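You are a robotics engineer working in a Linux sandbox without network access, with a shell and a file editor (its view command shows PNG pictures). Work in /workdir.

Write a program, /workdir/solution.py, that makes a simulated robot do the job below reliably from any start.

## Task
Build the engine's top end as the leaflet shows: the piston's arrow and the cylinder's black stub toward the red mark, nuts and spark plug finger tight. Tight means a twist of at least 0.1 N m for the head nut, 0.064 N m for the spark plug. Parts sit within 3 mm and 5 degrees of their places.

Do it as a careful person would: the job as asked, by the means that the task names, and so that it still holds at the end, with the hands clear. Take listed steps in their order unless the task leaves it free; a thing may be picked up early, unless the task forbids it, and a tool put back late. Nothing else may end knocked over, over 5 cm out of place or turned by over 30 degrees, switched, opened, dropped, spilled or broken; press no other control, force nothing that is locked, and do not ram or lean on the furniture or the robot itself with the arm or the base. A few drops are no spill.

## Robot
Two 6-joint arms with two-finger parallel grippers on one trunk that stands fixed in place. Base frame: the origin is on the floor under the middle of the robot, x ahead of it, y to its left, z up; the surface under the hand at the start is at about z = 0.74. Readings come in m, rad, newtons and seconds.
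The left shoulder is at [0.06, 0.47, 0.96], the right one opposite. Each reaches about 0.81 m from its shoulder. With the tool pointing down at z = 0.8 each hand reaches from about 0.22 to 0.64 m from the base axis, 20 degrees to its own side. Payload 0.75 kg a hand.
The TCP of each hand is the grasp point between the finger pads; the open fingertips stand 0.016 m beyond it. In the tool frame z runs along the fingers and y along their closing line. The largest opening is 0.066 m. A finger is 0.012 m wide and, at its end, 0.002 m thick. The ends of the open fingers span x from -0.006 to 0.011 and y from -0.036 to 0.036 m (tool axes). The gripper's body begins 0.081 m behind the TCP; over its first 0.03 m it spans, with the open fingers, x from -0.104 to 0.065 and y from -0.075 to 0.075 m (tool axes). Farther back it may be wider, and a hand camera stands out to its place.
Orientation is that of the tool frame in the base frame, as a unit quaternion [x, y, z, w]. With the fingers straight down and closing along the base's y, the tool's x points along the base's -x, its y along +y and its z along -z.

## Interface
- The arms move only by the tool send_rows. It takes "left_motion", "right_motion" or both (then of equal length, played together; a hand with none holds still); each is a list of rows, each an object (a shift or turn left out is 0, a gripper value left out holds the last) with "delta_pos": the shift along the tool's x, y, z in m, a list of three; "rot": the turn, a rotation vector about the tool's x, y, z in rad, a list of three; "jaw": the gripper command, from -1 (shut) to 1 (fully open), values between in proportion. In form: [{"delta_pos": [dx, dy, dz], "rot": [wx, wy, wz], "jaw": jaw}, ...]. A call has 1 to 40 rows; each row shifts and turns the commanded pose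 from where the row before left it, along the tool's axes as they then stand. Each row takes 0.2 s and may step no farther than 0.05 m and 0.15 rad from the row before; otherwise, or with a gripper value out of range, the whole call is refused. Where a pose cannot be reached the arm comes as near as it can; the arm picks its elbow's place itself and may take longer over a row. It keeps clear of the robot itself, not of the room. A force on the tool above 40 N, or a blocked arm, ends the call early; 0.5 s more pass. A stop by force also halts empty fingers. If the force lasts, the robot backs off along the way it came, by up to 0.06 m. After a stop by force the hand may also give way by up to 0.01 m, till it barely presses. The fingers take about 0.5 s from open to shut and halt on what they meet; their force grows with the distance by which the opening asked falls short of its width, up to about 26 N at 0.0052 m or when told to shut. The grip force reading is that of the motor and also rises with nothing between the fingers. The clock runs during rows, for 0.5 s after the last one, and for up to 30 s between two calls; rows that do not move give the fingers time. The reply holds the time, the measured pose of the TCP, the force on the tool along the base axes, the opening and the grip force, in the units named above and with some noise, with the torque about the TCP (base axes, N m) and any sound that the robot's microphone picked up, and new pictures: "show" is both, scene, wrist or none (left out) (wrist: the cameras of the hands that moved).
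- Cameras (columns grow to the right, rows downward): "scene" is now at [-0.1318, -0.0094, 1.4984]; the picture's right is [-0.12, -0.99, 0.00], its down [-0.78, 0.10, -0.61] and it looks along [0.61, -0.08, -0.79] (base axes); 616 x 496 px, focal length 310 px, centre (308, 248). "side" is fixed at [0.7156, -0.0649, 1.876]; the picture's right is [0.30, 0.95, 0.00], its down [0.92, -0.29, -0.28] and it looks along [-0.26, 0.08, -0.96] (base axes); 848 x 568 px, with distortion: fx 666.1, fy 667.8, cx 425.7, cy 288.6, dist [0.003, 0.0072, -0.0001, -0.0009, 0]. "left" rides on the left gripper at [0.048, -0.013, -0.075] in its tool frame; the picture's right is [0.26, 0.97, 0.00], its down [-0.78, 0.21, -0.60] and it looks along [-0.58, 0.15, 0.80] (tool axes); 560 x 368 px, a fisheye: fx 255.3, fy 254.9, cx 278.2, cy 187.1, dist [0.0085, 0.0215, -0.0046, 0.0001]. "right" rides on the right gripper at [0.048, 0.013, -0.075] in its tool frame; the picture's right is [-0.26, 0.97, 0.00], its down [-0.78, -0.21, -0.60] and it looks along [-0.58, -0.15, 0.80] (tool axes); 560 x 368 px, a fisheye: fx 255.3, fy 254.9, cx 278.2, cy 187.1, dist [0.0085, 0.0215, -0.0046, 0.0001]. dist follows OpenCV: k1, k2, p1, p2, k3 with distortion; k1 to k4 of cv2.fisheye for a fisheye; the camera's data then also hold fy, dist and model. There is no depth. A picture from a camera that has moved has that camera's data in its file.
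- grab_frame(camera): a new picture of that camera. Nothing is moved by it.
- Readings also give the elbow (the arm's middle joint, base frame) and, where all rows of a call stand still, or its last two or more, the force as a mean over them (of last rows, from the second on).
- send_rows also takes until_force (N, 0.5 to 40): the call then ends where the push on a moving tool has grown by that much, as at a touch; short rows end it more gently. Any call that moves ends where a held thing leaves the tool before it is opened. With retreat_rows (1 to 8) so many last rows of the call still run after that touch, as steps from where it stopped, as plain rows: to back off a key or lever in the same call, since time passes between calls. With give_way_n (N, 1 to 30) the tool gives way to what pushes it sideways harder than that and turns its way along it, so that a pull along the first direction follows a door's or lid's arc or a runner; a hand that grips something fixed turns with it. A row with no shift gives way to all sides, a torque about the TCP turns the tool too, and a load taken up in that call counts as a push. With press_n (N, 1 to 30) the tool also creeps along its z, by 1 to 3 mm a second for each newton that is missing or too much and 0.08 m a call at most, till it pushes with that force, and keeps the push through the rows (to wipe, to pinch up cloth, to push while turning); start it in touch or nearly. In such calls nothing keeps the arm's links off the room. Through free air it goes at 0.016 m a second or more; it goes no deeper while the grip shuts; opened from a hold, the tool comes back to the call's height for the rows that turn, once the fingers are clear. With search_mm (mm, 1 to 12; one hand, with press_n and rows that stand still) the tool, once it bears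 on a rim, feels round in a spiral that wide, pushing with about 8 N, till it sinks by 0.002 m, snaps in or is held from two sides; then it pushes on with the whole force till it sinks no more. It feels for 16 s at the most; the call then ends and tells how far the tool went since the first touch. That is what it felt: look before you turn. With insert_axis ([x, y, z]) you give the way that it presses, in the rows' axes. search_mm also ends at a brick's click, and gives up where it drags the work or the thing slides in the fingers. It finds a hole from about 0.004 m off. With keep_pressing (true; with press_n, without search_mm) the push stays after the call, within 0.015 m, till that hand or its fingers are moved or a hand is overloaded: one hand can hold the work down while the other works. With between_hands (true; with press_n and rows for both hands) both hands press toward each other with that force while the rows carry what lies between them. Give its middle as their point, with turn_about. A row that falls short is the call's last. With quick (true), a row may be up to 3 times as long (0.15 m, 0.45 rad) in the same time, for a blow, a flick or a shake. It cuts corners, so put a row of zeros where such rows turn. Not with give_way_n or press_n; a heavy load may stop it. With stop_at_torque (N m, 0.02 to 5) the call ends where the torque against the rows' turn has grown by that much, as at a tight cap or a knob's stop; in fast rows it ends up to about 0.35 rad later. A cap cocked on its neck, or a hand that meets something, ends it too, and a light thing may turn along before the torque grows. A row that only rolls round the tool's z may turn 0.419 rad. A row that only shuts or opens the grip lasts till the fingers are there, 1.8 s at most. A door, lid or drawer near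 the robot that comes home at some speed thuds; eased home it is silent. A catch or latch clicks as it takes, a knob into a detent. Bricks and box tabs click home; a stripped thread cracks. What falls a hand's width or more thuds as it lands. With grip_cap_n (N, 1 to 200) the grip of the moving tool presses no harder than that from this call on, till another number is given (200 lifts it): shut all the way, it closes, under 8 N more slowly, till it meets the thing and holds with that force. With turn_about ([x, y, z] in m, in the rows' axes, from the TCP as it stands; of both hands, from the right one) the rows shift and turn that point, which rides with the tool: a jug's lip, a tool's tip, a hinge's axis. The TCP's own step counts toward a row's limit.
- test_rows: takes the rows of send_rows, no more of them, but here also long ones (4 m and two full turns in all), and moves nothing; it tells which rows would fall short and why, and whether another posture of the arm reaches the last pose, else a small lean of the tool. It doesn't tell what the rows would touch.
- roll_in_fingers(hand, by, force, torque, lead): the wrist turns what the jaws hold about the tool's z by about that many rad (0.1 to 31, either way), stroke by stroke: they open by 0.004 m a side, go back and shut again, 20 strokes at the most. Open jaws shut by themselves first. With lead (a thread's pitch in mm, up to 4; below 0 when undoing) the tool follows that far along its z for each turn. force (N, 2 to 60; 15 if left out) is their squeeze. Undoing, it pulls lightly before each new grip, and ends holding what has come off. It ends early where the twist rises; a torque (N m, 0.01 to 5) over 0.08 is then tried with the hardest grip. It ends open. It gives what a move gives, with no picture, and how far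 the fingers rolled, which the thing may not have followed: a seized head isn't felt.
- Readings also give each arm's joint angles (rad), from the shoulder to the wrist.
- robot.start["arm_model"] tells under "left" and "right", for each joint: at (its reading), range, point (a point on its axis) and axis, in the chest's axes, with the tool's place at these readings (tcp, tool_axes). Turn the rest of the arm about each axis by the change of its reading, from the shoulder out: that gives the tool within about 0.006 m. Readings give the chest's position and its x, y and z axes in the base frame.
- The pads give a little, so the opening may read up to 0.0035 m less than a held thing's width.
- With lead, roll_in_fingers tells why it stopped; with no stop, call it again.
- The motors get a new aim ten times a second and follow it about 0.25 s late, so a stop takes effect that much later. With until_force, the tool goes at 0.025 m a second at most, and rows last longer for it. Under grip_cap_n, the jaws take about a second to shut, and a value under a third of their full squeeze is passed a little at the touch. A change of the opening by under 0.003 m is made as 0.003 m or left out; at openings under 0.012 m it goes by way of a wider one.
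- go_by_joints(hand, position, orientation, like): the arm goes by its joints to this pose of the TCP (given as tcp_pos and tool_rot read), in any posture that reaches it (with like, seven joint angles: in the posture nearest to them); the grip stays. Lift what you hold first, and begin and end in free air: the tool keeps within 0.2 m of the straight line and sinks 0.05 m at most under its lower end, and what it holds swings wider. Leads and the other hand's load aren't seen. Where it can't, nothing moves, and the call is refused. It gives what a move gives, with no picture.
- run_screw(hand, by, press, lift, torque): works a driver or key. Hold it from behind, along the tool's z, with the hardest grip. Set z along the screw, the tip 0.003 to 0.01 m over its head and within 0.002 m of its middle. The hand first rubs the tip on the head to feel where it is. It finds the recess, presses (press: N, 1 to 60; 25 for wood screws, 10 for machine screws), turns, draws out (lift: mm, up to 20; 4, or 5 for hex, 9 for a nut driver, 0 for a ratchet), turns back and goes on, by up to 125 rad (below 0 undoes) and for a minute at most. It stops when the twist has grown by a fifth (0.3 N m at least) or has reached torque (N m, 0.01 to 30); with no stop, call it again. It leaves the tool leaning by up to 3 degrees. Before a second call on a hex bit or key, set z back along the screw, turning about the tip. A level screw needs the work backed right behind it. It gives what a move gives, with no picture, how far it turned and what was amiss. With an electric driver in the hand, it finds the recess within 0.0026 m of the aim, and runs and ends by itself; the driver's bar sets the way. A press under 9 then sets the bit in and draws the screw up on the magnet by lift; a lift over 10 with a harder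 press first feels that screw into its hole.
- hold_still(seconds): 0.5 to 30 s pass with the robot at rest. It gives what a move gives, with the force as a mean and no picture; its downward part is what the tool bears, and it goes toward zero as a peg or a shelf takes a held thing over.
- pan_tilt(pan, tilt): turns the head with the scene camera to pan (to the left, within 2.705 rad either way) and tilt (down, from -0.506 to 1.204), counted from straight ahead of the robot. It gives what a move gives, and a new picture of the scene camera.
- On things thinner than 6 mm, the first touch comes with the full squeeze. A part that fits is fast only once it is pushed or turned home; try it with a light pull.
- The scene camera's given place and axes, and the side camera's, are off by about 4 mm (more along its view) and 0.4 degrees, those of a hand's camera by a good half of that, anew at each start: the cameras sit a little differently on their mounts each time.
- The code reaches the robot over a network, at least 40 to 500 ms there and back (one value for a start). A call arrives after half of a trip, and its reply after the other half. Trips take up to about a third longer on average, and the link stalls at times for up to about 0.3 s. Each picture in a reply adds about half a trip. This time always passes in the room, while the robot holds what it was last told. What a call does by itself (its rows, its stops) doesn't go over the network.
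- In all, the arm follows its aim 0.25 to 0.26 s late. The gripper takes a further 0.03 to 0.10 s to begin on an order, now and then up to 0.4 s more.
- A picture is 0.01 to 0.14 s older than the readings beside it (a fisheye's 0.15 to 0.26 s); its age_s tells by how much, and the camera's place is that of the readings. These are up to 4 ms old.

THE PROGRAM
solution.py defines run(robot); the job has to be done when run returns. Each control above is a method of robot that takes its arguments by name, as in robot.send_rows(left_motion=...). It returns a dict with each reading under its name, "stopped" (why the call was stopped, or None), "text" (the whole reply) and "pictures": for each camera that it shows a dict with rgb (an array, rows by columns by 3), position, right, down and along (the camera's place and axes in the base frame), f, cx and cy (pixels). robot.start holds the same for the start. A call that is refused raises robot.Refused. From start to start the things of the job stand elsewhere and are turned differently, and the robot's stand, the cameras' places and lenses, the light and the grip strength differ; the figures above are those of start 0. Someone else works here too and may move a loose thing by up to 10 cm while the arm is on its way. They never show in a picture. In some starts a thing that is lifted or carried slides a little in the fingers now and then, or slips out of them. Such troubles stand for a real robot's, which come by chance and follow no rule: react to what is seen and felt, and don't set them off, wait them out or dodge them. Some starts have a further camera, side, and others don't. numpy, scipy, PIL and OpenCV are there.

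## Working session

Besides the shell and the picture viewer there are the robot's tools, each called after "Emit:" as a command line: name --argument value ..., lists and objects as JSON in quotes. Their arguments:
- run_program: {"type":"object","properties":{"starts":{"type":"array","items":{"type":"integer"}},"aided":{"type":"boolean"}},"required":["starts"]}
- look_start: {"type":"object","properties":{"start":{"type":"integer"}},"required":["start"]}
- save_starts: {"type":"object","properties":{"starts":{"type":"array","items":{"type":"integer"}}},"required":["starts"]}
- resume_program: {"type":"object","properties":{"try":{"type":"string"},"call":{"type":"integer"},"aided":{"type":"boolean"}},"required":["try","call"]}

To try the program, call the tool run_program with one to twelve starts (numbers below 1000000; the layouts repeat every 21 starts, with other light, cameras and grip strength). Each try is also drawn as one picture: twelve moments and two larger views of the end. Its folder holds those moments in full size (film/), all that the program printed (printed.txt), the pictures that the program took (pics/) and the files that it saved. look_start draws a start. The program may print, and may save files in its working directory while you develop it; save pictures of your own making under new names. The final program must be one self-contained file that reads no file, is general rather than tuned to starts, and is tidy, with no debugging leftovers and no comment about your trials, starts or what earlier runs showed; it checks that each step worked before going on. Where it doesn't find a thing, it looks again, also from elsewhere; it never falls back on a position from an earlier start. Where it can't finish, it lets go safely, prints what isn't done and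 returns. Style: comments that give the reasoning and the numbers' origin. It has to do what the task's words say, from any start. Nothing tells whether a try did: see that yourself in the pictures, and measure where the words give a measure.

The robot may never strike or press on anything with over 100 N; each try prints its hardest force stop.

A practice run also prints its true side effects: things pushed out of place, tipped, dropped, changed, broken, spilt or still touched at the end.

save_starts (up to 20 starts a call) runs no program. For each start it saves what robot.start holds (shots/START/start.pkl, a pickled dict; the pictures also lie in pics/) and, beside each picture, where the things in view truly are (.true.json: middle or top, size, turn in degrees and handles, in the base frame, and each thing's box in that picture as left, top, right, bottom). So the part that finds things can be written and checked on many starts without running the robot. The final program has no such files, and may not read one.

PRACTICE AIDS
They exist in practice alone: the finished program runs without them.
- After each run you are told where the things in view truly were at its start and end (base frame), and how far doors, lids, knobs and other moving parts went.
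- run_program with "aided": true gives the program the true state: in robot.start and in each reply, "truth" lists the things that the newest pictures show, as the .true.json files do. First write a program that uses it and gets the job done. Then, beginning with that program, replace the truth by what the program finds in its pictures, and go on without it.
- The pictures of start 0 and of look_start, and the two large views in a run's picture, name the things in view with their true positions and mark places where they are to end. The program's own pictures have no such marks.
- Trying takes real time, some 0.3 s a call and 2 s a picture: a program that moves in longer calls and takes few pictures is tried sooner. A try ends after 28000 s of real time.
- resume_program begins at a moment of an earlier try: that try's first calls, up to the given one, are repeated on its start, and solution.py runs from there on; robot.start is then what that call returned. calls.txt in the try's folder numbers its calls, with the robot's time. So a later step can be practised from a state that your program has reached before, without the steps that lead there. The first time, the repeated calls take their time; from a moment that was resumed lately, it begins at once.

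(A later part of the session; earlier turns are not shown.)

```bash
                              self.obstacles(arm, [part], other_arm=False), needed=-1 * MM)
        costs = costs.reshape(len(HEADINGS), -1)
        q = joints_for(arm.side, tools[:, :, 0])
        costs[np.abs(np.roll(q, -1, 0) - q).max(2) > 0.6] = np.inf
        return np.array([np.max([np.roll(costs, -k, 0) for k in range(steps + 1)], axis=0) + extra
                         for steps, extra in ((6, 1.5), (12, 0.0))])

    def swing_rows(self, arm, tools, pace):
        return arm.rows_along(joints_for(arm.side, np.array(tools)), pace)

    def start_thread(self, arm, part, top):
        """Sets a part on its thread and gives it a first turn; a light pull shows if it has taken."""
        kind = part.kind
        if arm.held is not part:
            self.fetch(part, arm, self.stroke_costs(arm, part, [top], kind.grips, kind.widths).min((0, 1)) + kind.costs)
        self.check_hold(arm, self.shoot(arm))
        costs = self.stroke_costs(arm, part, [top], inv(part.local)[None], np.array([arm.width]))
        if np.isinf(costs.min()):
            self.put_away(arm)
            raise Trouble("the %s can't be turned as it is held" % kind.name)
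        long, k, _ = np.unravel_index(costs.argmin(), costs.shape)
        note('first stroke', costs.min(), long, HEADINGS[k] / DEG)  #D
        entry, turns = top @ pose(R=rz(HEADINGS[k])), pose(R=rz(arc(0, -60 * DEG * (1 + long))))
        sights = top[:3, 3] + np.outer([-0.003, 0.003, 0.012], Z) + 0.012 * Y
        self.bring(arm, part, entry[None], -0.025 * Z, sights, turns[3::4])
        for a, b in SEARCH:
            target = shifted(entry, np.array([a, b, 0]) * MM)
            self.align(arm, shifted(target, 0.004 * Z), -Z)
            low = shifted(target, -0.005 * Z)
            self.slide(arm, self.holding_at(arm, low))
            note('set on', mmdeg(change_between(self.engine.T @ entry, part.T)))  #D
            self.send({arm: self.swing_rows(arm, self.holding_at(arm, low @ turns), 0.6) + [{}]})
            note('turned', mmdeg(change_between(self.engine.T @ entry, part.T)), arm.opening)  #D
            self.slide(arm, self.holding_at(arm, shifted(entry, 0.005 * Z) @ turns[-1]))
            self.check_hold(arm, self.look_at_work(arm))
            note('pulled', mmdeg(change_between(self.engine.T @ entry, part.T)), truth_off(self, part), arm.opening)  #D
            seen = inv(self.engine.T) @ part.T
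            if seen[2, 3] < top[2, 3] + 1 * MM and norm((seen - top)[:2, 3]) < 2.5 * MM:
                return self.let_go(arm, pose(np.r_[top[:2, 3], seen[2, 3]], rz(heading(seen[:3, 0]))),
                                   doubt(np.array([0.4, 0.4, 1]), np.array([0.5, 0.5, 3])), self.engine)
            self.slide(arm, shifted(arm.T, 0.004 * Z))
            self.send({arm: self.swing_rows(arm, self.holding_at(arm, shifted(entry, 0.009 * Z) @ turns[::-1]), 0.6)})
        self.back_off(arm)
        self.put_away(arm)
        raise Trouble("the %s's thread doesn't take" % kind.name)

    def run_down(self, arm, part, seat, height):
        """Turns a part down its thread by its flats, at this height on it, until it is tight;
        returns the twist that the wrist felt."""
        kind, width = part.kind, part.kind.widths.min()
        options = np.array([g[0] for g in grips([(0, 0, height)], [0], PITCHES, 2, 0)])
        costs = self.stroke_costs(arm, part, [pose(part.local[:3, 3]), seat], options, np.full(len(options), width))
        if np.isinf(costs.min()):
            raise Trouble('no room to turn the %s' % kind.name)
        long, k, g = np.unravel_index(costs.argmin(), costs.shape)
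        note('strokes', costs.min(), long, HEADINGS[k] / DEG, grip_name(options[g]))  #D
        first, last = HEADINGS[k], HEADINGS[k] - (1 + long) * 60 * DEG

        def tool(angle, down=0.0):
            return self.engine.T @ pose(np.r_[seat[:2, 3], part.local[2, 3] - down], rz(angle)) @ options[g]

        def flats_at():
            return first + 12 * DEG - (first + 12 * DEG - heading(part.local[:3, 0])) % (60 * DEG)

        start, poses = flats_at(), np.array([tool(a) for a in np.linspace(first, last, 5)])
        self.jaw(arm, width + SWING_ROOM)
        if self.gaps(arm, joints_for(arm.side, poses @ APPROACH[-1])).min() < 0.015:
            self.park(self.other(arm))
        self.travel(arm, joints_for(arm.side, tool(start) @ APPROACH[-1]))
        self.watch(arm, part.local[:3, 3] + np.outer([0, 0.006, 0.012], Z) + 0.012 * Y, poses)
        arm.way_out = arm.T
        self.settle(arm, tool(start) @ APPROACH[1], tool(start)[:3, 2], 1 * MM)
        for view in self.look_at_work(arm):
            self.track(view, part)
        self.settle(arm, tool(start), tool(start)[:3, 2], 1 * MM, tries=3)
        free, cammed = [], 0
        for stroke in range(60):
            # Near the seat the opening is read every 15 degrees, before a corner can get through.
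            left = part.local[2, 3] - seat[2, 3]
            rows, at, twists, least, forced = [{'jaw': -1.0}], start, [], np.inf, False
            log = []  #D
            for stop in arc(start, last, 15 * DEG) if left < 1.8 * MM or cammed else [last]:
                rows += self.swing_rows(arm, [tool(a, 0.5 * MM) for a in arc(at, stop)], 1.0)
                ended = self.send({arm: rows}, grip_cap_n=200)
                rows, at, least = [], stop, min(least, arm.opening)
                twists.append(arm.torque @ arm.T[:3, 2] / arm.T[2, 2])
                log.append('%.1f/%.2f' % (arm.opening / MM, twists[-1]))  #D
                astray = norm(change_between(tool(at), arm.T)[:2]) > 4 * MM
                forced = not ended or astray or arm.opening > min(least, width - PAD_GIVE + 0.3 * MM) + CAM
                if forced:
                    break
            note('stroke', stroke, ' '.join(log), 'end', mmdeg(change_between(tool(at), arm.T)), 'left %.1f' % (left / MM), 'FORCED' * int(forced), truth_off(self, part)[:34])  #D
            twist = max(twists) - np.median(free or [0])
            free += twists * (not forced)
            down = 0 if forced else (start - at) / (2 * np.pi) * PITCH
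            part.local = pose(np.r_[seat[:2, 3], max(part.local[2, 3] - down, seat[2, 3] - 0.5 * MM)], rz(at))
            part.loosen(doubt(np.array([0.02, 0.02, 0.2 + forced]), np.array([0.1, 0.1, 2 + 10 * forced])))
            ajar = [{'jaw': jaw_value(width + SWING_ROOM)}]
            if forced:
                self.relax(arm)
                self.send({arm: ajar})
                arm.way_out = tool(at) @ APPROACH[-1]
                self.back_off(arm)
                for view in self.look_at_work(arm):
                    self.track(view, part)
                cammed += 1
                note('forced', twist, cammed, mmdeg(change_between(seat, part.local)), truth_off(self, part))  #D
                if part.local[2, 3] < seat[2, 3] + 2 * MM and (twist > 0.17 or cammed > 2):
                    return twist
                if cammed > 4:
                    raise Trouble('the %s binds on its thread' % kind.name)
                start = flats_at()
                self.travel(arm, joints_for(arm.side, tool(start) @ APPROACH[-1]))
                arm.way_out = arm.T
                self.settle(arm, tool(start), tool(start)[:3, 2], 1 * MM, tries=3)
                continue
            start, back = first, [tool(a) for a in arc(last, first)]
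            self.send({arm: ajar + self.swing_rows(arm, back[:-1], 1.0) + self.swing_rows(arm, back[-1:], 0.4) + [{}]})
            arm.lead += 0.5 * (arm.meant - arm.true_q)
            if stroke % 4 == 0:
                for view in self.look_at_work(arm):
                    self.track(view, part)
            if norm(change_between(tool(first), arm.T)[:3]) > 2 * MM:
                self.slide(arm, tool(first))
        raise Trouble('the %s never gets tight' % kind.name)

    def screw(self, part, at, top_mm, seat_mm, height_mm):
        if part.parent is not self.engine:
            self.start_thread(self.right, part, pose(np.r_[at, top_mm] * MM))
        twist = self.run_down(self.right, part, pose(np.r_[at, seat_mm] * MM), height_mm)
        print('%s tightened with about %.2f N m' % (part.kind.name, twist))


# ----------------------------------------------------------------------------------------------
# The job, in the leaflet's order.
# ----------------------------------------------------------------------------------------------

ATTEMPTS = 6
HEAD_SEAT = DECK + 2 * SHEET + 54


class Job(Screwer):
    def part(self, kind):
        return next(part for part in self.parts if part.kind is kind)

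    def get_ready(self):
        self.survey()
        for arm in self.arms:
            self.calibrate(arm)
        self.search(self.parts, 16)

    def fit_nut(self, stud):
        """Goes on with the nut that is in hand or on this stud, or else takes the handiest."""
        def cost(nut):
            if nut.parent is self.engine:
                return -2 if norm(nut.local[:2, 3] / MM - stud) < 5 else np.inf
            if nut.parent is not None:
                return -1
            return abs(norm(nut.middle - SHOULDER['right']) - 0.45) + 0.2 * (nut.T[2, 2] < 0.8) + (not nut.trust)
        nut = min((part for part in self.parts if part.kind is NUT), key=cost)
        self.screw(nut, stud, STUD_TOP, HEAD_SEAT + HEAD_TOP, 13)

    def steps(self):
        """The gaskets and the piston drop their last few mm, for the fingers can't follow them to
        the deck; the others are pressed home.  The nuts are tightened crosswise."""
        part = self.part
        return [
            ('finding the parts', self.get_ready),
            ('the base gasket', lambda: self.stack(part(BASE_GASKET), DECK, STUD_TOP, 8)),
            ('the piston', lambda: self.stack(part(PISTON), EYE - PIN_HOLE, EYE + 8.6, 4.5)),
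            ('the wrist pin', lambda: self.fit_pin(part(PIN), part(PISTON))),
            ('the cylinder', lambda: self.stack(part(CYLINDER), DECK + SHEET, STUD_TOP, -1)),
            ('the head gasket', lambda: self.stack(part(HEAD_GASKET), HEAD_SEAT - SHEET, STUD_TOP, 8)),
            ('the head', lambda: self.stack(part(HEAD), HEAD_SEAT, STUD_TOP, -1)),
            *(('head nut %d' % (n + 1), lambda k=k: self.fit_nut(STUDS[k])) for n, k in enumerate((0, 3, 1, 2))),
            ('the spark plug', lambda: self.screw(part(PLUG), (0, 0), HEAD_SEAT + BOSS,
                                                  HEAD_SEAT + BOSS - PLUG_THREAD, 23))]

    def attempt(self, step, attempts=ATTEMPTS):
        """Tries a step until it works; each new try begins clear of the work."""
        for _ in range(attempts):
            try:
                for arm in self.arms:
                    self.back_off(arm)
                step()
                return True
            except (Trouble, self.robot.Refused) as trouble:
                print('trouble:', trouble)
                note('TROUBLE', trouble)  #D
        return False

    def clear_off(self, arm):
        if arm.held is not None:
            self.put_away(arm)
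        if arm.held is not None:
            self.put_away(arm, anywhere=True)
        self.park(arm)

    def run(self):
        steps = self.steps()
        while steps and self.attempt(steps[0][1]):
            print('done:', steps.pop(0)[0])
        for arm in self.arms:
            self.attempt(lambda: self.clear_off(arm), 3)
        if steps:
            print('not done:', ', '.join(name for name, _ in steps))


def run(robot):
    Job(robot).run()
E
cat > dev/main.py <<'E'
RESUME=None
def main(robot):
    job=restore(robot,*RESUME) if RESUME else Job(robot)
    if not RESUME: job.next=0
    steps=job.steps()
    while job.next<min(len(steps),int(TODO[0])):
        name,step=steps[job.next]; note('=====',name)
        if not job.attempt(step): note('GAVE UP',name); print('GAVE UP',name); break
        job.next+=1; snapshot(job,'s%d'%job.next)
    for arm in job.arms: job.attempt(lambda: job.clear_off(arm),3)
E
cat > dev/plancheck.py <<'E'
exec(open('/workdir/dev/plan.py').read())
def mount(job,p,T): p.set(T,doubt(1,1),job.engine); p.trust=2
for n in map(int,sys.argv[1:]):
    job=fake(n); R,L=job.right,job.left; out=[]; t0=time.time()
    def chk(p,arm,g):
        if not p.trust: out.append('%s:unseen'%p.kind.name); return
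        g=g+p.kind.costs; pl=job.plan(p,arm,g,g.min()+3)
        out.append('%s:%.1f/%.1f%s'%(p.kind.name[:6].replace(' ',''),g.min(),pl.cost,'' if pl.arm is None else ('-relay'+pl.arm.side[0] if pl.place is not None else '-over' if pl.arm is not arm else '')))
    def stack(k,seat,drop):
        p=job.part(k); rise=(STUD_TOP+12-seat-drop)*MM
        chk(p,R,job.goal_costs(R,p,pose((seat+drop)*MM*Z)@k.turns,-rise*Z).min(0)); mount(job,p,pose(seat*MM*Z))
    stack(BASE_GASKET,DECK,8); stack(PISTON,EYE-PIN_HOLE,4.5)
    p=job.part(PIN); home=pose(EYE*MM*Z,rz(np.pi/2)); chk(p,L,job.goal_costs(L,p,shifted(home,-0.0175*Y)@PIN.turns,0.032*Y).min(0)); mount(job,p,home)
    stack(CYLINDER,DECK+SHEET,-1); stack(HEAD_GASKET,HEAD_SEAT-SHEET,8); stack(HEAD,HEAD_SEAT,-1)
    nuts=sorted([p for p in job.parts if p.kind is NUT],key=lambda nut:abs(norm(nut.middle - SHOULDER['right']) - 0.45) + 0.2 * (nut.T[2, 2] < 0.8) + (not nut.trust))
    for p,at,top,seat,h in [(q,STUDS[k],STUD_TOP,HEAD_SEAT+HEAD_TOP,13) for q,k in zip(nuts,(0,3,1,2))]+[(job.part(PLUG),(0,0),HEAD_SEAT+BOSS,HEAD_SEAT+BOSS-PLUG_THREAD,23)]:
        T=pose(np.r_[at,top]*MM); S=pose(np.r_[at,seat]*MM); chk(p,R,job.stroke_costs(R,p,[T],p.kind.grips,p.kind.widths).min((0,1)))
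        o=np.array([g[0] for g in grips([(0,0,h)],[0],PITCHES,2,0)]); c=job.stroke_costs(R,p,[T,S],o,np.full(len(o),p.kind.widths.min())); i=np.unravel_index(c.argmin(),c.shape); out[-1]+='(%.1f L%d p%d)'%(c.min(),i[0],PITCHES[i[2]]); mount(job,p,S)
    print(n,'%.0fs'%(time.time()-t0),' '.join(out),flush=True)
E
export OMP_NUM_THREADS=1 OPENBLAS_NUM_THREADS=1; (python dev/plancheck.py 0 2 4 6 8 10 12 14 16 18 20 > /tmp/p1.txt 2>&1 &); python dev/plancheck.py 1 3 5 7 9 11 13 15 17 19 > /tmp/p2.txt 2>&1; sleep 20; cat /tmp/p1.txt /tmp/p2.txt | sort -n
```

```text
0 8s baseg:1.5/2.0-over piston:2.8/4.6-relayl pin:0.2/1.6 cylind:0.5/5.1-relayl headg:0.6/1.1 head:0.2/0.9 nut:0.2/1.1(0.6 L1 p35) nut:0.2/3.1(0.8 L1 p40) nut:0.0/3.3(0.4 L1 p25) nut:1.5/inf(1.7 L1 p45) plug:0.3/2.5(0.4 L1 p40)
1 5s baseg:1.5/2.0-over piston:2.8/3.5 pin:0.2/2.8 cylind:0.5/2.4-relayl headg:0.6/1.1 head:0.2/1.4 nut:0.2/1.1(0.6 L1 p35) nut:0.2/1.3(0.8 L1 p40) nut:0.0/0.8(0.4 L1 p25) nut:1.5/2.8(1.7 L1 p45) plug:0.3/2.8-relayr(0.4 L1 p40)
2 8s baseg:2.3/2.0-over piston:3.1/3.6 pin:0.4/inf cylind:2.2/inf headg:2.0/3.0 head:1.5/10.4-relayr nut:2.0/2.8(2.1 L0 p45) nut:2.0/2.9(2.2 L0 p45) nut:1.5/2.4(1.7 L1 p45) nut:2.1/3.0(2.6 L0 p50) plug:1.9/3.5-relayr(1.8 L0 p45)
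3 7s baseg:1.6/2.0-over piston:2.8/3.8-relayr pin:0.8/2.1 cylind:0.6/14.7-relayl headg:0.7/1.2 head:0.3/1.3 nut:0.3/1.1(0.8 L1 p40) nut:0.3/1.4(0.7 L1 p40) nut:0.0/0.7(0.4 L1 p25) nut:1.1/2.8(1.3 L1 p45) plug:0.2/3.0(0.3 L1 p40)
4 6s baseg:1.6/2.1-over piston:2.8/4.0 pin:0.8/2.1 cylind:0.6/2.9-relayl headg:0.7/1.2 head:0.3/0.9 nut:0.3/1.2(0.8 L1 p40) nut:0.3/1.2(0.7 L1 p40) nut:0.0/0.7(0.4 L1 p25) nut:1.1/3.5(1.3 L1 p45) plug:0.2/3.3(0.3 L1 p40)
5 6s baseg:1.5/2.0-over piston:2.8/3.7-relayl pin:0.2/1.2 cylind:0.5/3.4-relayl headg:0.6/1.1 head:0.2/0.7 nut:0.2/1.0(0.6 L1 p35) nut:0.2/1.0(0.8 L1 p40) nut:0.0/0.7(0.4 L1 p25) nut:1.5/2.4(1.7 L1 p45) plug:0.3/inf(0.4 L1 p40)
6 7s baseg:1.5/2.1-over piston:2.8/3.7-relayr pin:0.2/inf cylind:0.5/2.5-relayl headg:0.6/1.1 head:0.2/0.7 nut:0.2/1.0(0.6 L1 p35) nut:0.2/1.3(0.8 L1 p40) nut:0.0/0.7(0.4 L1 p25) nut:1.5/3.0(1.7 L1 p45) plug:0.3/2.5(0.4 L1 p40)
7 6s baseg:1.5/2.0-over piston:2.8/4.1-relayl pin:0.2/1.5 cylind:0.5/2.7-relayl headg:0.6/1.1 head:0.2/12.2-relayl nut:0.2/1.2(0.6 L1 p35) nut:0.2/1.1(0.8 L1 p40) nut:0.0/0.7(0.4 L1 p25) nut:1.5/2.9(1.7 L1 p45) plug:0.3/3.0-relayr(0.4 L1 p40)
8 20s baseg:0.9/2.0-over piston:0.3/1.5-relayr pin:0.9/1.9 cylind:0.1/2.7-relayl headg:0.4/0.6 head:0.1/7.3 nut:0.0/0.6(0.3 L1 p10) nut:0.0/2.6(0.3 L1 p10) nut:0.0/0.7(0.2 L1 p0) nut:0.0/0.8(0.5 L1 p25) plug:0.0/2.6(0.0 L1 p15)
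9 6s baseg:1.5/2.0-over piston:2.8/3.7-relayl pin:0.2/1.1 cylind:0.5/2.4-relayl headg:0.6/1.1 head:0.2/0.8 nut:0.2/1.0(0.6 L1 p35) nut:0.2/1.1(0.8 L1 p40) nut:0.0/0.8(0.4 L1 p25) nut:1.5/inf(1.7 L1 p45) plug:0.3/2.7(0.4 L1 p40)
10 6s baseg:0.9/2.0-over piston:0.3/3.0-relayr pin:0.9/2.1 cylind:0.1/2.5-relayl headg:0.4/0.6 head:0.1/0.6 nut:0.0/0.7(0.3 L1 p10) nut:0.0/0.6(0.3 L1 p10) nut:0.0/0.8(0.2 L1 p0) nut:0.0/inf(0.5 L1 p25) plug:0.0/inf(0.0 L1 p15)
11 7s baseg:1.5/2.0-over piston:2.8/3.7-relayl pin:0.2/2.5 cylind:0.5/5.2-relayl headg:0.6/1.1 head:0.2/0.8 nut:0.2/1.1(0.6 L1 p35) nut:0.2/1.1(0.8 L1 p40) nut:0.0/0.8(0.4 L1 p25) nut:1.5/2.4(1.7 L1 p45) plug:0.3/2.5(0.4 L1 p40)
12 9s baseg:0.9/2.0-over piston:0.3/1.3 pin:0.9/2.5 cylind:0.1/2.0-relayl headg:0.4/0.6 head:0.1/0.6 nut:0.0/0.6(0.3 L1 p10) nut:0.0/3.7(0.3 L1 p10) nut:0.0/inf(0.2 L1 p0) nut:0.0/inf(0.5 L1 p25) plug:0.0/2.5(0.0 L1 p15)
13 10s baseg:1.5/2.0-over piston:2.8/3.7-relayl pin:0.2/1.5 cylind:0.5/2.5-relayr headg:0.6/1.1 head:0.2/0.7 nut:0.2/1.0(0.6 L1 p35) nut:0.2/1.1(0.8 L1 p40) nut:0.0/1.2(0.4 L1 p25) nut:1.5/6.1(1.7 L1 p45) plug:0.3/3.1(0.4 L1 p40)
14 8s baseg:1.2/2.0-over piston:1.1/2.3-relayl pin:0.3/3.5 cylind:0.2/0.9 headg:0.5/0.8 head:0.1/0.7 nut:0.0/0.7(0.4 L1 p25) nut:0.1/0.8(0.4 L1 p25) nut:0.0/0.6(0.3 L1 p10) nut:0.2/inf(0.6 L1 p35) plug:0.0/2.8(0.1 L1 p30)
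15 6s baseg:1.2/2.0-over piston:1.1/2.1-relayr pin:0.3/1.2 cylind:0.2/2.3-relayl headg:0.5/0.9 head:0.1/0.6 nut:0.0/0.7(0.4 L1 p25) nut:0.1/0.7(0.4 L1 p25) nut:0.0/0.6(0.3 L1 p10) nut:0.2/1.1(0.6 L1 p35) plug:0.0/2.2-relayr(0.1 L1 p30)
16 14s baseg:0.9/2.0-over piston:0.3/4.3-relayr pin:0.9/inf cylind:0.1/1.9 headg:0.4/0.6 head:0.1/4.8 nut:0.0/0.6(0.3 L1 p10) nut:0.0/0.6(0.3 L1 p10) nut:0.0/0.5(0.2 L1 p0) nut:0.0/inf(0.5 L1 p25) plug:0.0/2.1(0.0 L1 p15)
17 7s baseg:2.3/2.0-over piston:3.1/4.1-relayr pin:0.4/1.5 cylind:2.2/inf headg:2.0/3.0 head:1.5/10.7 nut:2.0/2.8(2.1 L0 p45) nut:2.0/2.9(2.2 L0 p45) nut:1.5/2.4(1.7 L1 p45) nut:2.1/4.0(2.6 L0 p50) plug:1.9/4.1-relayr(1.8 L0 p45)
19 6s baseg:1.5/2.1-over piston:2.8/4.1 pin:0.2/1.4 cylind:0.5/2.5-relayl headg:0.6/1.1 head:0.2/1.4 nut:0.2/1.0(0.6 L1 p35) nut:0.2/1.1(0.8 L1 p40) nut:0.0/0.7(0.4 L1 p25) nut:1.5/2.5(1.7 L1 p45) plug:0.3/2.5-relayr(0.4 L1 p40)
```

```bash
cd /workdir && wc -l src/* dev/*.py && cat dev/build.sh && cat src/a_geom.py src/b_shape.py src/c_view.py
```

```text
   125 src/a_geom.py
   121 src/b_shape.py
   234 src/c_view.py
   216 src/d_parts.py
    72 src/e_arm.py
    85 src/f_belief.py
   137 src/g_motion.py
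   295 src/h_rig.py
   122 src/j_spot.py
   274 src/k_find.py
   287 src/m_handle.py
   463 src/p_job.py
    59 dev/base.py
    35 dev/cam.py
    18 dev/close.py
    18 dev/closeups.py
    12 dev/col.py
    19 dev/det.py
    17 dev/det2.py
     8 dev/detsum.py
    11 dev/fing0.py
    36 dev/fing1.py
    31 dev/fing2.py
    45 dev/fing3.py
    36 dev/fit_eng.py
    61 dev/fit_parts.py
    14 dev/fithead.py
    32 dev/fitmodel.py
    33 dev/fitnut.py
    31 dev/fitplug.py
     9 dev/fr.py
     8 dev/fr2.py
    94 dev/harness.py
    23 dev/kin.py
    39 dev/kinerr.py
    39 dev/m_resp.py
    10 dev/main.py
    15 dev/mont.py
    35 dev/ov.py
    33 dev/plan.py
    19 dev/plancheck.py
    15 dev/rect.py
    12 dev/sends.py
     8 dev/stub.py
    10 dev/summ.py
    13 dev/surv.py
    33 dev/t1.py
     7 dev/t2.py
    17 dev/tau.py
    13 dev/tau2.py
    10 dev/tau3.py
    14 dev/top.py
     6 dev/v.py
    43 dev/xlib.py
  3472 total
#!/bin/bash
# usage: build.sh "step step ..." [run snapname]
cd /workdir; cat src/[a-y]_*.py dev/harness.py ${MAIN:-dev/main.py} > solution.py
echo "TODO='$1'.split()" >> solution.py
if [ -n "$2" ]; then f=$(ls runs/$2/snap_$3_*.b64); n=${f##*_}; n=${n%.b64}; echo "RESUME=('$(cat $f)',$n)" >> solution.py; echo resume $2 call $n; fi
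python -m py_compile solution.py && wc -l solution.py
from functools import lru_cache

import cv2
import numpy as np
from scipy.sparse.csgraph import dijkstra
from scipy.spatial.transform import Rotation

MM = 1e-3
DEG = np.pi / 180
X, Y, Z = np.eye(3)


# ----------------------------------------------------------------------------------------------
# Poses are 4 x 4 matrices.  A small change of pose is a six-vector (shift, turn) in the pose's
# own axes, and the doubt about a pose is the covariance of such a vector.
# ----------------------------------------------------------------------------------------------

def turn(v):
    return Rotation.from_rotvec(v).as_matrix()


def turn_of(R):
    return Rotation.from_matrix(R).as_rotvec()


def skew(v):
    return np.array([[0, -v[2], v[1]], [v[2], 0, -v[0]], [-v[1], v[0], 0]])


def about(axis, angle):
    """The turn by an angle, or the turns by many, about a unit axis."""
    angle, K = np.asarray(angle, float)[..., None, None], skew(axis)
    return np.eye(3) + np.sin(angle) * K + (1 - np.cos(angle)) * (K @ K)


def rx(angle):
    return about(X, angle)


def ry(angle):
    return about(Y, angle)


def rz(angle):
    return about(Z, angle)


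def pose(p=(0, 0, 0), R=np.eye(3)):
    T = np.zeros(np.broadcast_shapes(np.shape(p)[:-1], R.shape[:-2]) + (4, 4))
    T[..., :3, :3], T[..., :3, 3], T[..., 3, 3] = R, p, 1
    return T


def inv(T):
    back = T[..., :3, :3].swapaxes(-1, -2)
    return pose(-(back @ T[..., :3, 3:])[..., 0], back)


def carry(T, points):
    if T.ndim == 2:
        return np.asarray(points) @ T[:3, :3].T + T[:3, 3]
    return points @ T[:, :3, :3].swapaxes(1, 2) + T[:, None, :3, 3]


def shifted(T, by):
    return pose(T[..., :3, 3] + by, T[..., :3, :3])


def nudged(T, change):
    return T @ pose(change[:3], turn(change[3:]))


def change_between(A, B):
    D = inv(A) @ B
    return np.r_[D[:3, 3], turn_of(D[:3, :3])]


def adjoint(T):
    """Takes a small change given in the axes of T to the axes in which T itself is given."""
    A = np.zeros((6, 6))
    A[:3, :3] = A[3:, 3:] = T[:3, :3]
    A[:3, 3:] = skew(T[:3, 3]) @ T[:3, :3]
    return A


def doubt(mm, deg):
    return np.diag(np.r_[np.ones(3) * mm * MM, np.ones(3) * deg * DEG] ** 2)


def doubt_at(cov, T):
    """The doubt that a pose passes on to the frame T which rides on it."""
    A = adjoint(inv(T))
    return A @ cov @ A.T


def between(A, B, share):
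    """The pose that lies this share of the way from A to B."""
    step = turn_of(A[:3, :3].T @ B[:3, :3])
    return pose(A[:3, 3] + share * (B[:3, 3] - A[:3, 3]), A[:3, :3] @ turn(share * step))


def unit(v):
    return v / (np.linalg.norm(v, axis=-1, keepdims=True) + 1e-12)


def norm(v):
    return float(np.linalg.norm(v))


def angle_between(a, b):
    return float(np.arccos(np.clip(unit(a) @ unit(b), -1, 1)))


def wrap(a, period=2 * np.pi):
    return (a + period / 2) % period - period / 2


def heading(v):
    return float(np.arctan2(v[1], v[0]))


def swing(a, b):
    """The least turn that takes direction a to direction b."""
    return turn(unit(np.cross(a, b)) * angle_between(a, b))


# ----------------------------------------------------------------------------------------------
# Shapes: unions of convex prisms, with lines drawn on their faces.  Sizes are given in mm.
# ----------------------------------------------------------------------------------------------

def ring(d, n=40, at=(0, 0), phase=0.0):
    a = phase + np.arange(n) * 2 * np.pi / n
    return np.c_[np.cos(a), np.sin(a)] * d / 2 + at


def hexagon(flats):
    """Corners on the x axis, so two of the flats face along y."""
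    return ring(flats / np.cos(np.pi / 6), 6)


def box(lx, ly, r=0.0, at=(0, 0)):
    signs = np.array([[1, 1], [-1, 1], [-1, -1], [1, -1]])
    arcs = []
    for k, s in enumerate(signs):
        a = (k + np.linspace(0, 1, 7 if r else 1)) * np.pi / 2
        arcs.append(s * [lx / 2 - r, ly / 2 - r] + r * np.c_[np.cos(a), np.sin(a)])
    return np.vstack(arcs) + at


ALONG_X = pose(R=ry(np.pi / 2))
ALONG_Y = pose(R=rx(-np.pi / 2))


class Shape:
    """Holds points along all edges, each with its direction and the normals of its two faces."""

    def __init__(self):
        self.pieces, self.solids = [], []

    def _line(self, a, b, face_a, face_b, frame, solid, smooth=False, dark=0):
        n = max(1, round(norm(b - a) / 0.7))
        R = frame[:3, :3]
        points = (a + (b - a) * ((np.arange(n) + 0.5) / n)[:, None]) @ R.T + frame[:3, 3]
        same = np.r_[R @ (b - a) / n * MM, R @ face_a, R @ face_b, solid, smooth, dark]
        self.pieces.append(np.c_[points * MM, np.tile(same, (n, 1))])

    def block(self, low, top, frame=np.eye(4), edges='tbs', dark=0):
        """A convex solid between two loops of corners.  `edges` names those to look for: top,
        bottom, sides, and with 'o' only where they are the solid's outline."""
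        middle = np.vstack([low, top]).mean(0)

        def outward(normals, anchors):
            return unit(normals) * np.sign((normals * (anchors - middle)).sum(-1, keepdims=True))

        sides = outward(np.cross(np.roll(low, -1, 0) - low, top - low), low)
        caps = [outward(np.cross(v, np.roll(v, -1, 0)).sum(0), v[0]) for v in (top, low)]
        me = len(self.solids)
        for level, cap, letter in zip((top, low), caps, 'tb'):
            if letter in edges:
                for a, b, side in zip(level, np.roll(level, -1, 0), sides):
                    self._line(a, b, cap, side, frame, me, 'o' in edges, dark * (letter == 't'))
        if 's' in edges:
            for a, b, left, right in zip(low, top, np.roll(sides, 1, 0), sides):
                self._line(a, b, left, right, frame, me, 'o' in edges or left @ right > 0.8)
        few = slice(None, None, len(low) // 12 if len(low) > 30 else 1)
        normals = np.vstack([sides[few], *caps]) @ frame[:3, :3].T
        anchors = carry(frame, np.vstack([low[few], top[:1], low[:1]])) * MM
        corners = carry(frame, np.vstack([low[few], top[few]])) * MM
        self.solids.append((normals, (normals * anchors).sum(1), corners))
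        return self

    def prism(self, outline, z0, z1, frame=np.eye(4), edges='tbs', taper=1.0, dark=0):
        """An outline drawn out from z0 to z1; `taper` scales its top end."""
        middle = outline.mean(0)
        low = np.c_[outline, np.full(len(outline), z0)]
        top = np.c_[middle + (outline - middle) * taper, np.full(len(outline), z1)]
        return self.block(low, top, frame, edges, dark)

    def mark(self, outline, z, frame=np.eye(4), dark=1):
        """A hole's rim or a drawing on the last prism; dark: 1 if darker inside, -1 if lighter."""
        points = np.c_[outline, np.full(len(outline), z)]
        for a, b in zip(points, np.roll(points, -1, 0)):
            self._line(a, b, Z, Z, frame, len(self.solids) - 1, dark=dark)
        return self

    def ribs(self, outline, heights):
        """Lines round the last prism; they run together from above, so they count as facing down."""
        for a, b in zip(outline, np.roll(outline, -1, 0)):
            face = 0.8 * unit(np.cross(np.r_[b - a, 0], Z)) - 0.6 * Z
            for z in heights:
                self._line(np.r_[a, z], np.r_[b, z], face, face, np.eye(4), len(self.solids) - 1)
        return self

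    def done(self):
        rows = np.vstack([np.zeros((0, 15)), *self.pieces])
        self.point, self.step = rows[:, 0:3], rows[:, 3:6]
        self.face_a, self.face_b = rows[:, 6:9], rows[:, 9:12]
        self.solid, self.smooth, self.dark = rows[:, 12].astype(int), rows[:, 13] > 0, rows[:, 14]
        self.corners = np.vstack([c for _, _, c in self.solids])
        self.low, self.high = self.corners.min(0), self.corners.max(0)
        self.middle, self.radius = (self.low + self.high) / 2, norm(self.high - self.low) / 2
        return self

    def hides(self, eye, points, grow, own=None):
        """Which points lie behind or in the shape (grown by `grow`), seen from `eye`."""
        hidden = np.zeros(len(points), bool)
        rays = points - eye
        for k, (normals, offsets, _) in enumerate(self.solids):
            rate = rays @ normals.T
            rate[np.abs(rate) < 1e-12] = 1e-12
            t = (offsets + grow - normals @ eye) / rate
            enter = np.where(rate < 0, t, 0.0).max(1)
            leave = np.where(rate > 0, t, 1.0).min(1)
            hit = (enter < leave) & (enter > 0)         # a camera isn't hidden by its own housing
            hidden |= hit if own is None else hit & (own != k)
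        return hidden

    def distance(self, points, limit):
        """Distance of points from the shape, up to a limit.  It comes out too small beside the
        shape's edges, which errs to safety."""
        found = np.full(len(points), limit)
        for normals, offsets, corners in self.solids:
            near = np.flatnonzero(((points > corners.min(0) - limit)
                                   & (points < corners.max(0) + limit)).all(1))
            found[near] = np.minimum(found[near], (points[near] @ normals.T - offsets).max(1))
        return found

# ----------------------------------------------------------------------------------------------
# Pictures, and the fitting of a shape's edges to them.  Poses here are in the camera's frame.
# ----------------------------------------------------------------------------------------------

EDGE_CONTRAST = 5.0     # grey levels per pixel at which an edge counts half; grain stays below 2
DIRECTIONS = 8


def sample(image, uv):
    uv = uv.astype(np.float32)
    flat = uv.reshape(-1, uv.shape[-2], 2)
    out = cv2.remap(image, flat[..., 0], flat[..., 1], cv2.INTER_LINEAR)
    return out.reshape(uv.shape[:-1] + image.shape[2:])


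def grown(mask, pixels):
    return cv2.dilate(mask.astype(np.uint8), np.ones((2 * pixels + 1,) * 2)) > 0


class View:
    def __init__(self, picture):
        self.rgb = np.asarray(picture['rgb'], np.uint8)
        u, _, vt = np.linalg.svd(np.array([picture[k] for k in ('right', 'down', 'along')]).T)
        self.told = pose(picture['position'], u @ vt)
        self.T = self.told
        self.f = np.array([picture['f'], picture.get('fy', picture['f'])], float)
        self.c = np.array([picture['cx'], picture['cy']], float) - 0.5
        self.fisheye = picture.get('model') == 'fisheye'
        self.k = np.asarray(picture['dist'], float)[:4] if self.fisheye else np.zeros(4)
        self.height, self.width = self.rgb.shape[:2]
        self.soft = cv2.GaussianBlur(self.rgb.astype(np.float32), (0, 0), 0.6)
        # Brass is as bright as the table but holds less blue, so yellowness is a fourth channel.
        green, blue = self.soft[..., 1], self.soft[..., 2]
        self.yellow = (green - blue) / (green + blue + 30)
        channels = np.dstack([self.soft, 300 * cv2.GaussianBlur(self.yellow, (0, 0), 0.5)]) * 1.1
        self.gx = cv2.Scharr(channels, -1, 1, 0, scale=1 / 32)
        self.gy = cv2.Scharr(channels, -1, 0, 1, scale=1 / 32)
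        self.clear = np.zeros((self.height, self.width), np.uint8)
        self.clear[3:-3, 3:-3] = 1
        if self.fisheye:
            # The lens blacks out the corners, from about 1.1 rad off its axis.
            v, u = np.mgrid[:self.height, :self.width]
            self.clear[np.hypot(u - self.c[0], v - self.c[1]) > 1.06 * self.f[0]] = 0
        self.covers = []
        self._maps = {}

    def _bend(self, angle):
        a2, k = angle * angle, self.k
        return 1 + a2 * (k[0] + a2 * (k[1] + a2 * (k[2] + a2 * k[3])))

    def pixel(self, points):
        if not self.fisheye:
            return points[..., :2] / np.maximum(points[..., 2:], 1e-3) * self.f + self.c
        r = np.hypot(points[..., 0], points[..., 1]) + 1e-12
        angle = np.minimum(np.arctan2(r, points[..., 2]), 1.6)
        return points[..., :2] * (angle * self._bend(angle) / r)[..., None] * self.f + self.c

    def ray(self, uv):
        xy = (np.asarray(uv, float) - self.c) / self.f
        if not self.fisheye:
            return unit(np.concatenate([xy, np.ones_like(xy[..., :1])], -1))
        r = np.linalg.norm(xy, axis=-1, keepdims=True) + 1e-12
        angle = r
        for _ in range(6):
            angle = r / self._bend(angle)
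        return np.concatenate([xy * np.sin(angle) / r, np.cos(angle)], -1)

    def project(self, points):
        """Pixels of points of the base frame."""
        return self.pixel(carry(inv(self.T), points))

    def on_level(self, uv, z):
        """Where the rays of these pixels meet the height z."""
        rays = self.ray(uv) @ self.T[:3, :3].T
        reach = (z - self.T[2, 3]) / np.minimum(rays[..., 2], -1e-3)
        return self.T[:3, 3] + rays * reach[..., None]

    def shows(self, uv):
        u = np.clip(np.rint(uv[..., 0]).astype(int), 0, self.width - 1)
        v = np.clip(np.rint(uv[..., 1]).astype(int), 0, self.height - 1)
        return self.clear[v, u] > 0

    def covered(self, covers, margin, level=-1.0):
        """The pixels within a margin of these shapes, as far as they stand above a height."""
        v, u = np.mgrid[1.5:self.height:4, 1.5:self.width:4]
        ends = carry(inv(self.T), self.on_level(np.c_[u.ravel(), v.ravel()], level))
        mask = np.zeros(u.size, np.uint8)
        for shape, T in covers:
            middle = carry(T, shape.middle)
            near = (unit(ends) @ middle) ** 2 > middle @ middle - shape.radius ** 2
            mask[near] |= shape.hides(inv(T)[:3, 3], carry(inv(T), ends[near]), 0.0)
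        return grown(cv2.resize(mask.reshape(u.shape), (self.width, self.height),
                                interpolation=cv2.INTER_NEAREST), margin)

    def outline(self, shape, T):
        """The pixels that a small shape fills."""
        mask = np.zeros((self.height, self.width), np.uint8)
        for _, _, corners in shape.solids:
            cv2.fillConvexPoly(mask, cv2.convexHull(np.rint(self.pixel(carry(T, corners))).astype(np.int32)), 1)
        return mask > 0

    def blank(self, mask):
        self.clear[mask] = 0

    def keep_covers_near(self, middle, radius):
        """Forgets the covers that can't hide anything of this ball."""
        def near(shape, T):
            centre = carry(T, shape.middle)
            share = np.clip(centre @ middle / (middle @ middle), 0, 1)
            return norm(centre - share * middle) < shape.radius + radius * share + 0.01
        self.covers = [cover for cover in self.covers if near(*cover)]

    def edges(self, shape, T, spacing=3.0):
        """The shape's edge points in sight: their numbers, pixels and normals in the picture."""
        eye = inv(T)[:3, 3]
        to_eye = unit(eye - shape.point)
        a, b = (to_eye * shape.face_a).sum(1), (to_eye * shape.face_b).sum(1)
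        i = np.flatnonzero(np.where(shape.smooth, a * b < 0, np.maximum(a, b) > 0.08))
        uv = self.pixel(carry(T, shape.point[i]))
        along = self.pixel(carry(T, shape.point[i] + shape.step[i])) - uv
        length = np.linalg.norm(along, axis=1)
        keep = (np.diff(np.cumsum(length) // spacing, prepend=-1) > 0) & self.shows(uv)
        i, uv, along = i[keep], uv[keep], unit(along[keep])
        keep = ~shape.hides(eye, shape.point[i], -0.15 * MM, shape.solid[i])
        for other, where in self.covers:
            back = inv(where)
            keep &= ~other.hides(back[:3, 3], carry(back @ T, shape.point[i]), 0.0)
        # An outline runs anticlockwise, so on a face in sight this normal points out of it.
        return i[keep], uv[keep], np.c_[-along[keep, 1], along[keep, 0]]

    def strength(self, uv, normal, dark):
        """How strong an edge with this normal is at these pixels (one row for each normal)."""
        gx, gy = sample(self.gx, uv), sample(self.gy, uv)
        nx, ny = normal[:, 0, None, None], normal[:, 1, None, None]
        across, along = gx * nx + gy * ny, gy * nx - gx * ny
        power = np.sqrt((across ** 2).mean(-1)) - 0.7 * np.sqrt((along ** 2).mean(-1))
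        wrong_way = across[..., :3].sum(-1) * dark[:, None] < 0
        return np.maximum(power, 0) * np.where(wrong_way, 0.25, 1.0)

    def direction_maps(self, spread):
        """For each of eight normals: how good an edge lies within `spread` pixels (0 to 1)."""
        if spread not in self._maps:
            xx, yy = (self.gx ** 2).mean(2), (self.gy ** 2).mean(2)
            xy = (self.gx * self.gy).mean(2)
            maps = []
            for a in np.arange(DIRECTIONS) * np.pi / DIRECTIONS:
                c, s = np.cos(a), np.sin(a)
                across = np.maximum(c * c * xx + 2 * c * s * xy + s * s * yy, 0)
                power = np.sqrt(across) - 1.2 * np.sqrt(np.maximum(xx + yy - across, 0))
                power = np.maximum(power, 0) ** 2
                good = (power / (power + EDGE_CONTRAST ** 2)).astype(np.float32)
                if spread:
                    good = cv2.dilate(good, np.ones((2 * spread + 1,) * 2, np.uint8))
                good = cv2.GaussianBlur(good, (0, 0), 0.5 + spread / 2)
                maps.append(np.where(self.clear > 0, good, 0.25))
            self._maps[spread] = np.array(maps, np.float32)
        return self._maps[spread]

    def scan(self, shape, guesses, reach, spread=1, points=160):
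        """Slides each guessed pose over the picture by up to `reach` pixels; the best come first."""
        maps = self.direction_maps(spread)
        line = np.arange(-(reach // (spread + 1)), reach // (spread + 1) + 1) * (spread + 1)
        du, dv = (g.ravel().astype(int) for g in np.meshgrid(line, line))
        found = []
        for T in guesses:
            _, uv, normal = self.edges(shape, T, 2.0)
            if len(uv) < 8:
                continue
            few = slice(None, None, len(uv) // points + 1)
            uv, normal = np.rint(uv[few]).astype(int), normal[few]
            k = np.rint(np.arctan2(normal[:, 1], normal[:, 0]) / np.pi * DIRECTIONS).astype(int)
            score = maps[(k % DIRECTIONS)[:, None], np.clip(uv[:, 1:] + dv, 0, self.height - 1),
                         np.clip(uv[:, :1] + du, 0, self.width - 1)].mean(0)
            best = np.argmax(score)
            middle = uv.mean(0)
            R = swing(self.ray(middle), self.ray(middle + [du[best], dv[best]]))
            found.append((float(score[best]), pose(R=R) @ T))
        return sorted(found, key=lambda f: -f[0])

    def match(self, shape, T, width, spacing=3.0):
        """For each edge point: where, along its normal, the picture's edge lies, and how surely.

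        All edges within three widths are weighed by contrast and nearness, against a constant
        that stands for "no edge here"; so clutter and hidden stretches pull little.
        """
        i, uv, normal = self.edges(shape, T, spacing)
        if len(i) < 6:
            return None
        offsets = np.arange(-np.ceil(3 * width + 1), np.ceil(3 * width + 1) + 0.1, 1.0)
        grid = uv[:, None] + normal[:, None] * offsets[:, None]
        g = self.strength(grid, normal, shape.dark[i]) * self.shows(grid)
        before, peak, after = g[:, :-2], g[:, 1:-1], g[:, 2:]
        is_peak = (peak > before) & (peak >= after)
        at = offsets[1:-1] + 0.5 * (before - after) / np.minimum(before - 2 * peak + after, -1e-6)
        at = np.where(is_peak, at, 0.0)
        good = is_peak * peak ** 2 / (peak ** 2 + EDGE_CONTRAST ** 2)
        weight = good * np.exp(-0.5 * (at / width) ** 2)
        total = weight.sum(1)
        return i, normal, (weight * at).sum(1) / (total + 1e-9), total / (total + 0.15), total

    def slopes(self, points, normal, T):
        """How far edge points move along their normals for each of the six changes of T."""
        q = carry(T, points)
        uv = self.pixel(q)
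        J = np.stack([((self.pixel(q + 1e-5 * axis) - uv) * normal).sum(1) * 1e5
                      for axis in T[:3, :3].T], 1)
        return np.c_[J, np.cross(points, J)]

    def fit(self, shape, T, cov, prior=None, width=3.0):
        """Draws the pose T onto the picture's edges, held by `cov` to `prior` (or to T)."""
        prior = T if prior is None else prior
        hold = np.linalg.inv(cov)
        widths = [w for w in (5.0, 4.0, 3.0, 2.3, 1.7, 1.3, 1.0) if w <= width] + [0.8] * 3
        for w in widths:
            found = self.match(shape, T, w)
            if found is None:
                return Fit(prior, cov, 0.0, 0)
            i, normal, miss, weight, total = found
            J = self.slopes(shape.point[i], normal, T)
            # Neighbours along an edge share their error, so each counts as good to a pixel only.
            info = J.T @ (J * weight[:, None]) / max(w, 1.0) ** 2
            pull = J.T @ (weight * miss) / max(w, 1.0) ** 2
            T = nudged(T, np.linalg.solve(info + hold, pull + hold @ change_between(T, prior)))
        return Fit(T, np.linalg.inv(info + hold), float(np.minimum(total, 1).mean()), len(i))


class Fit:
    """A fitted pose with its doubt; `score` is the share of its `count` edge points that match."""

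    def __init__(self, T, cov, score, count):
        self.T, self.cov, self.score, self.count = T, cov, score, count
        self.surprise, self.good = 0.0, False
```

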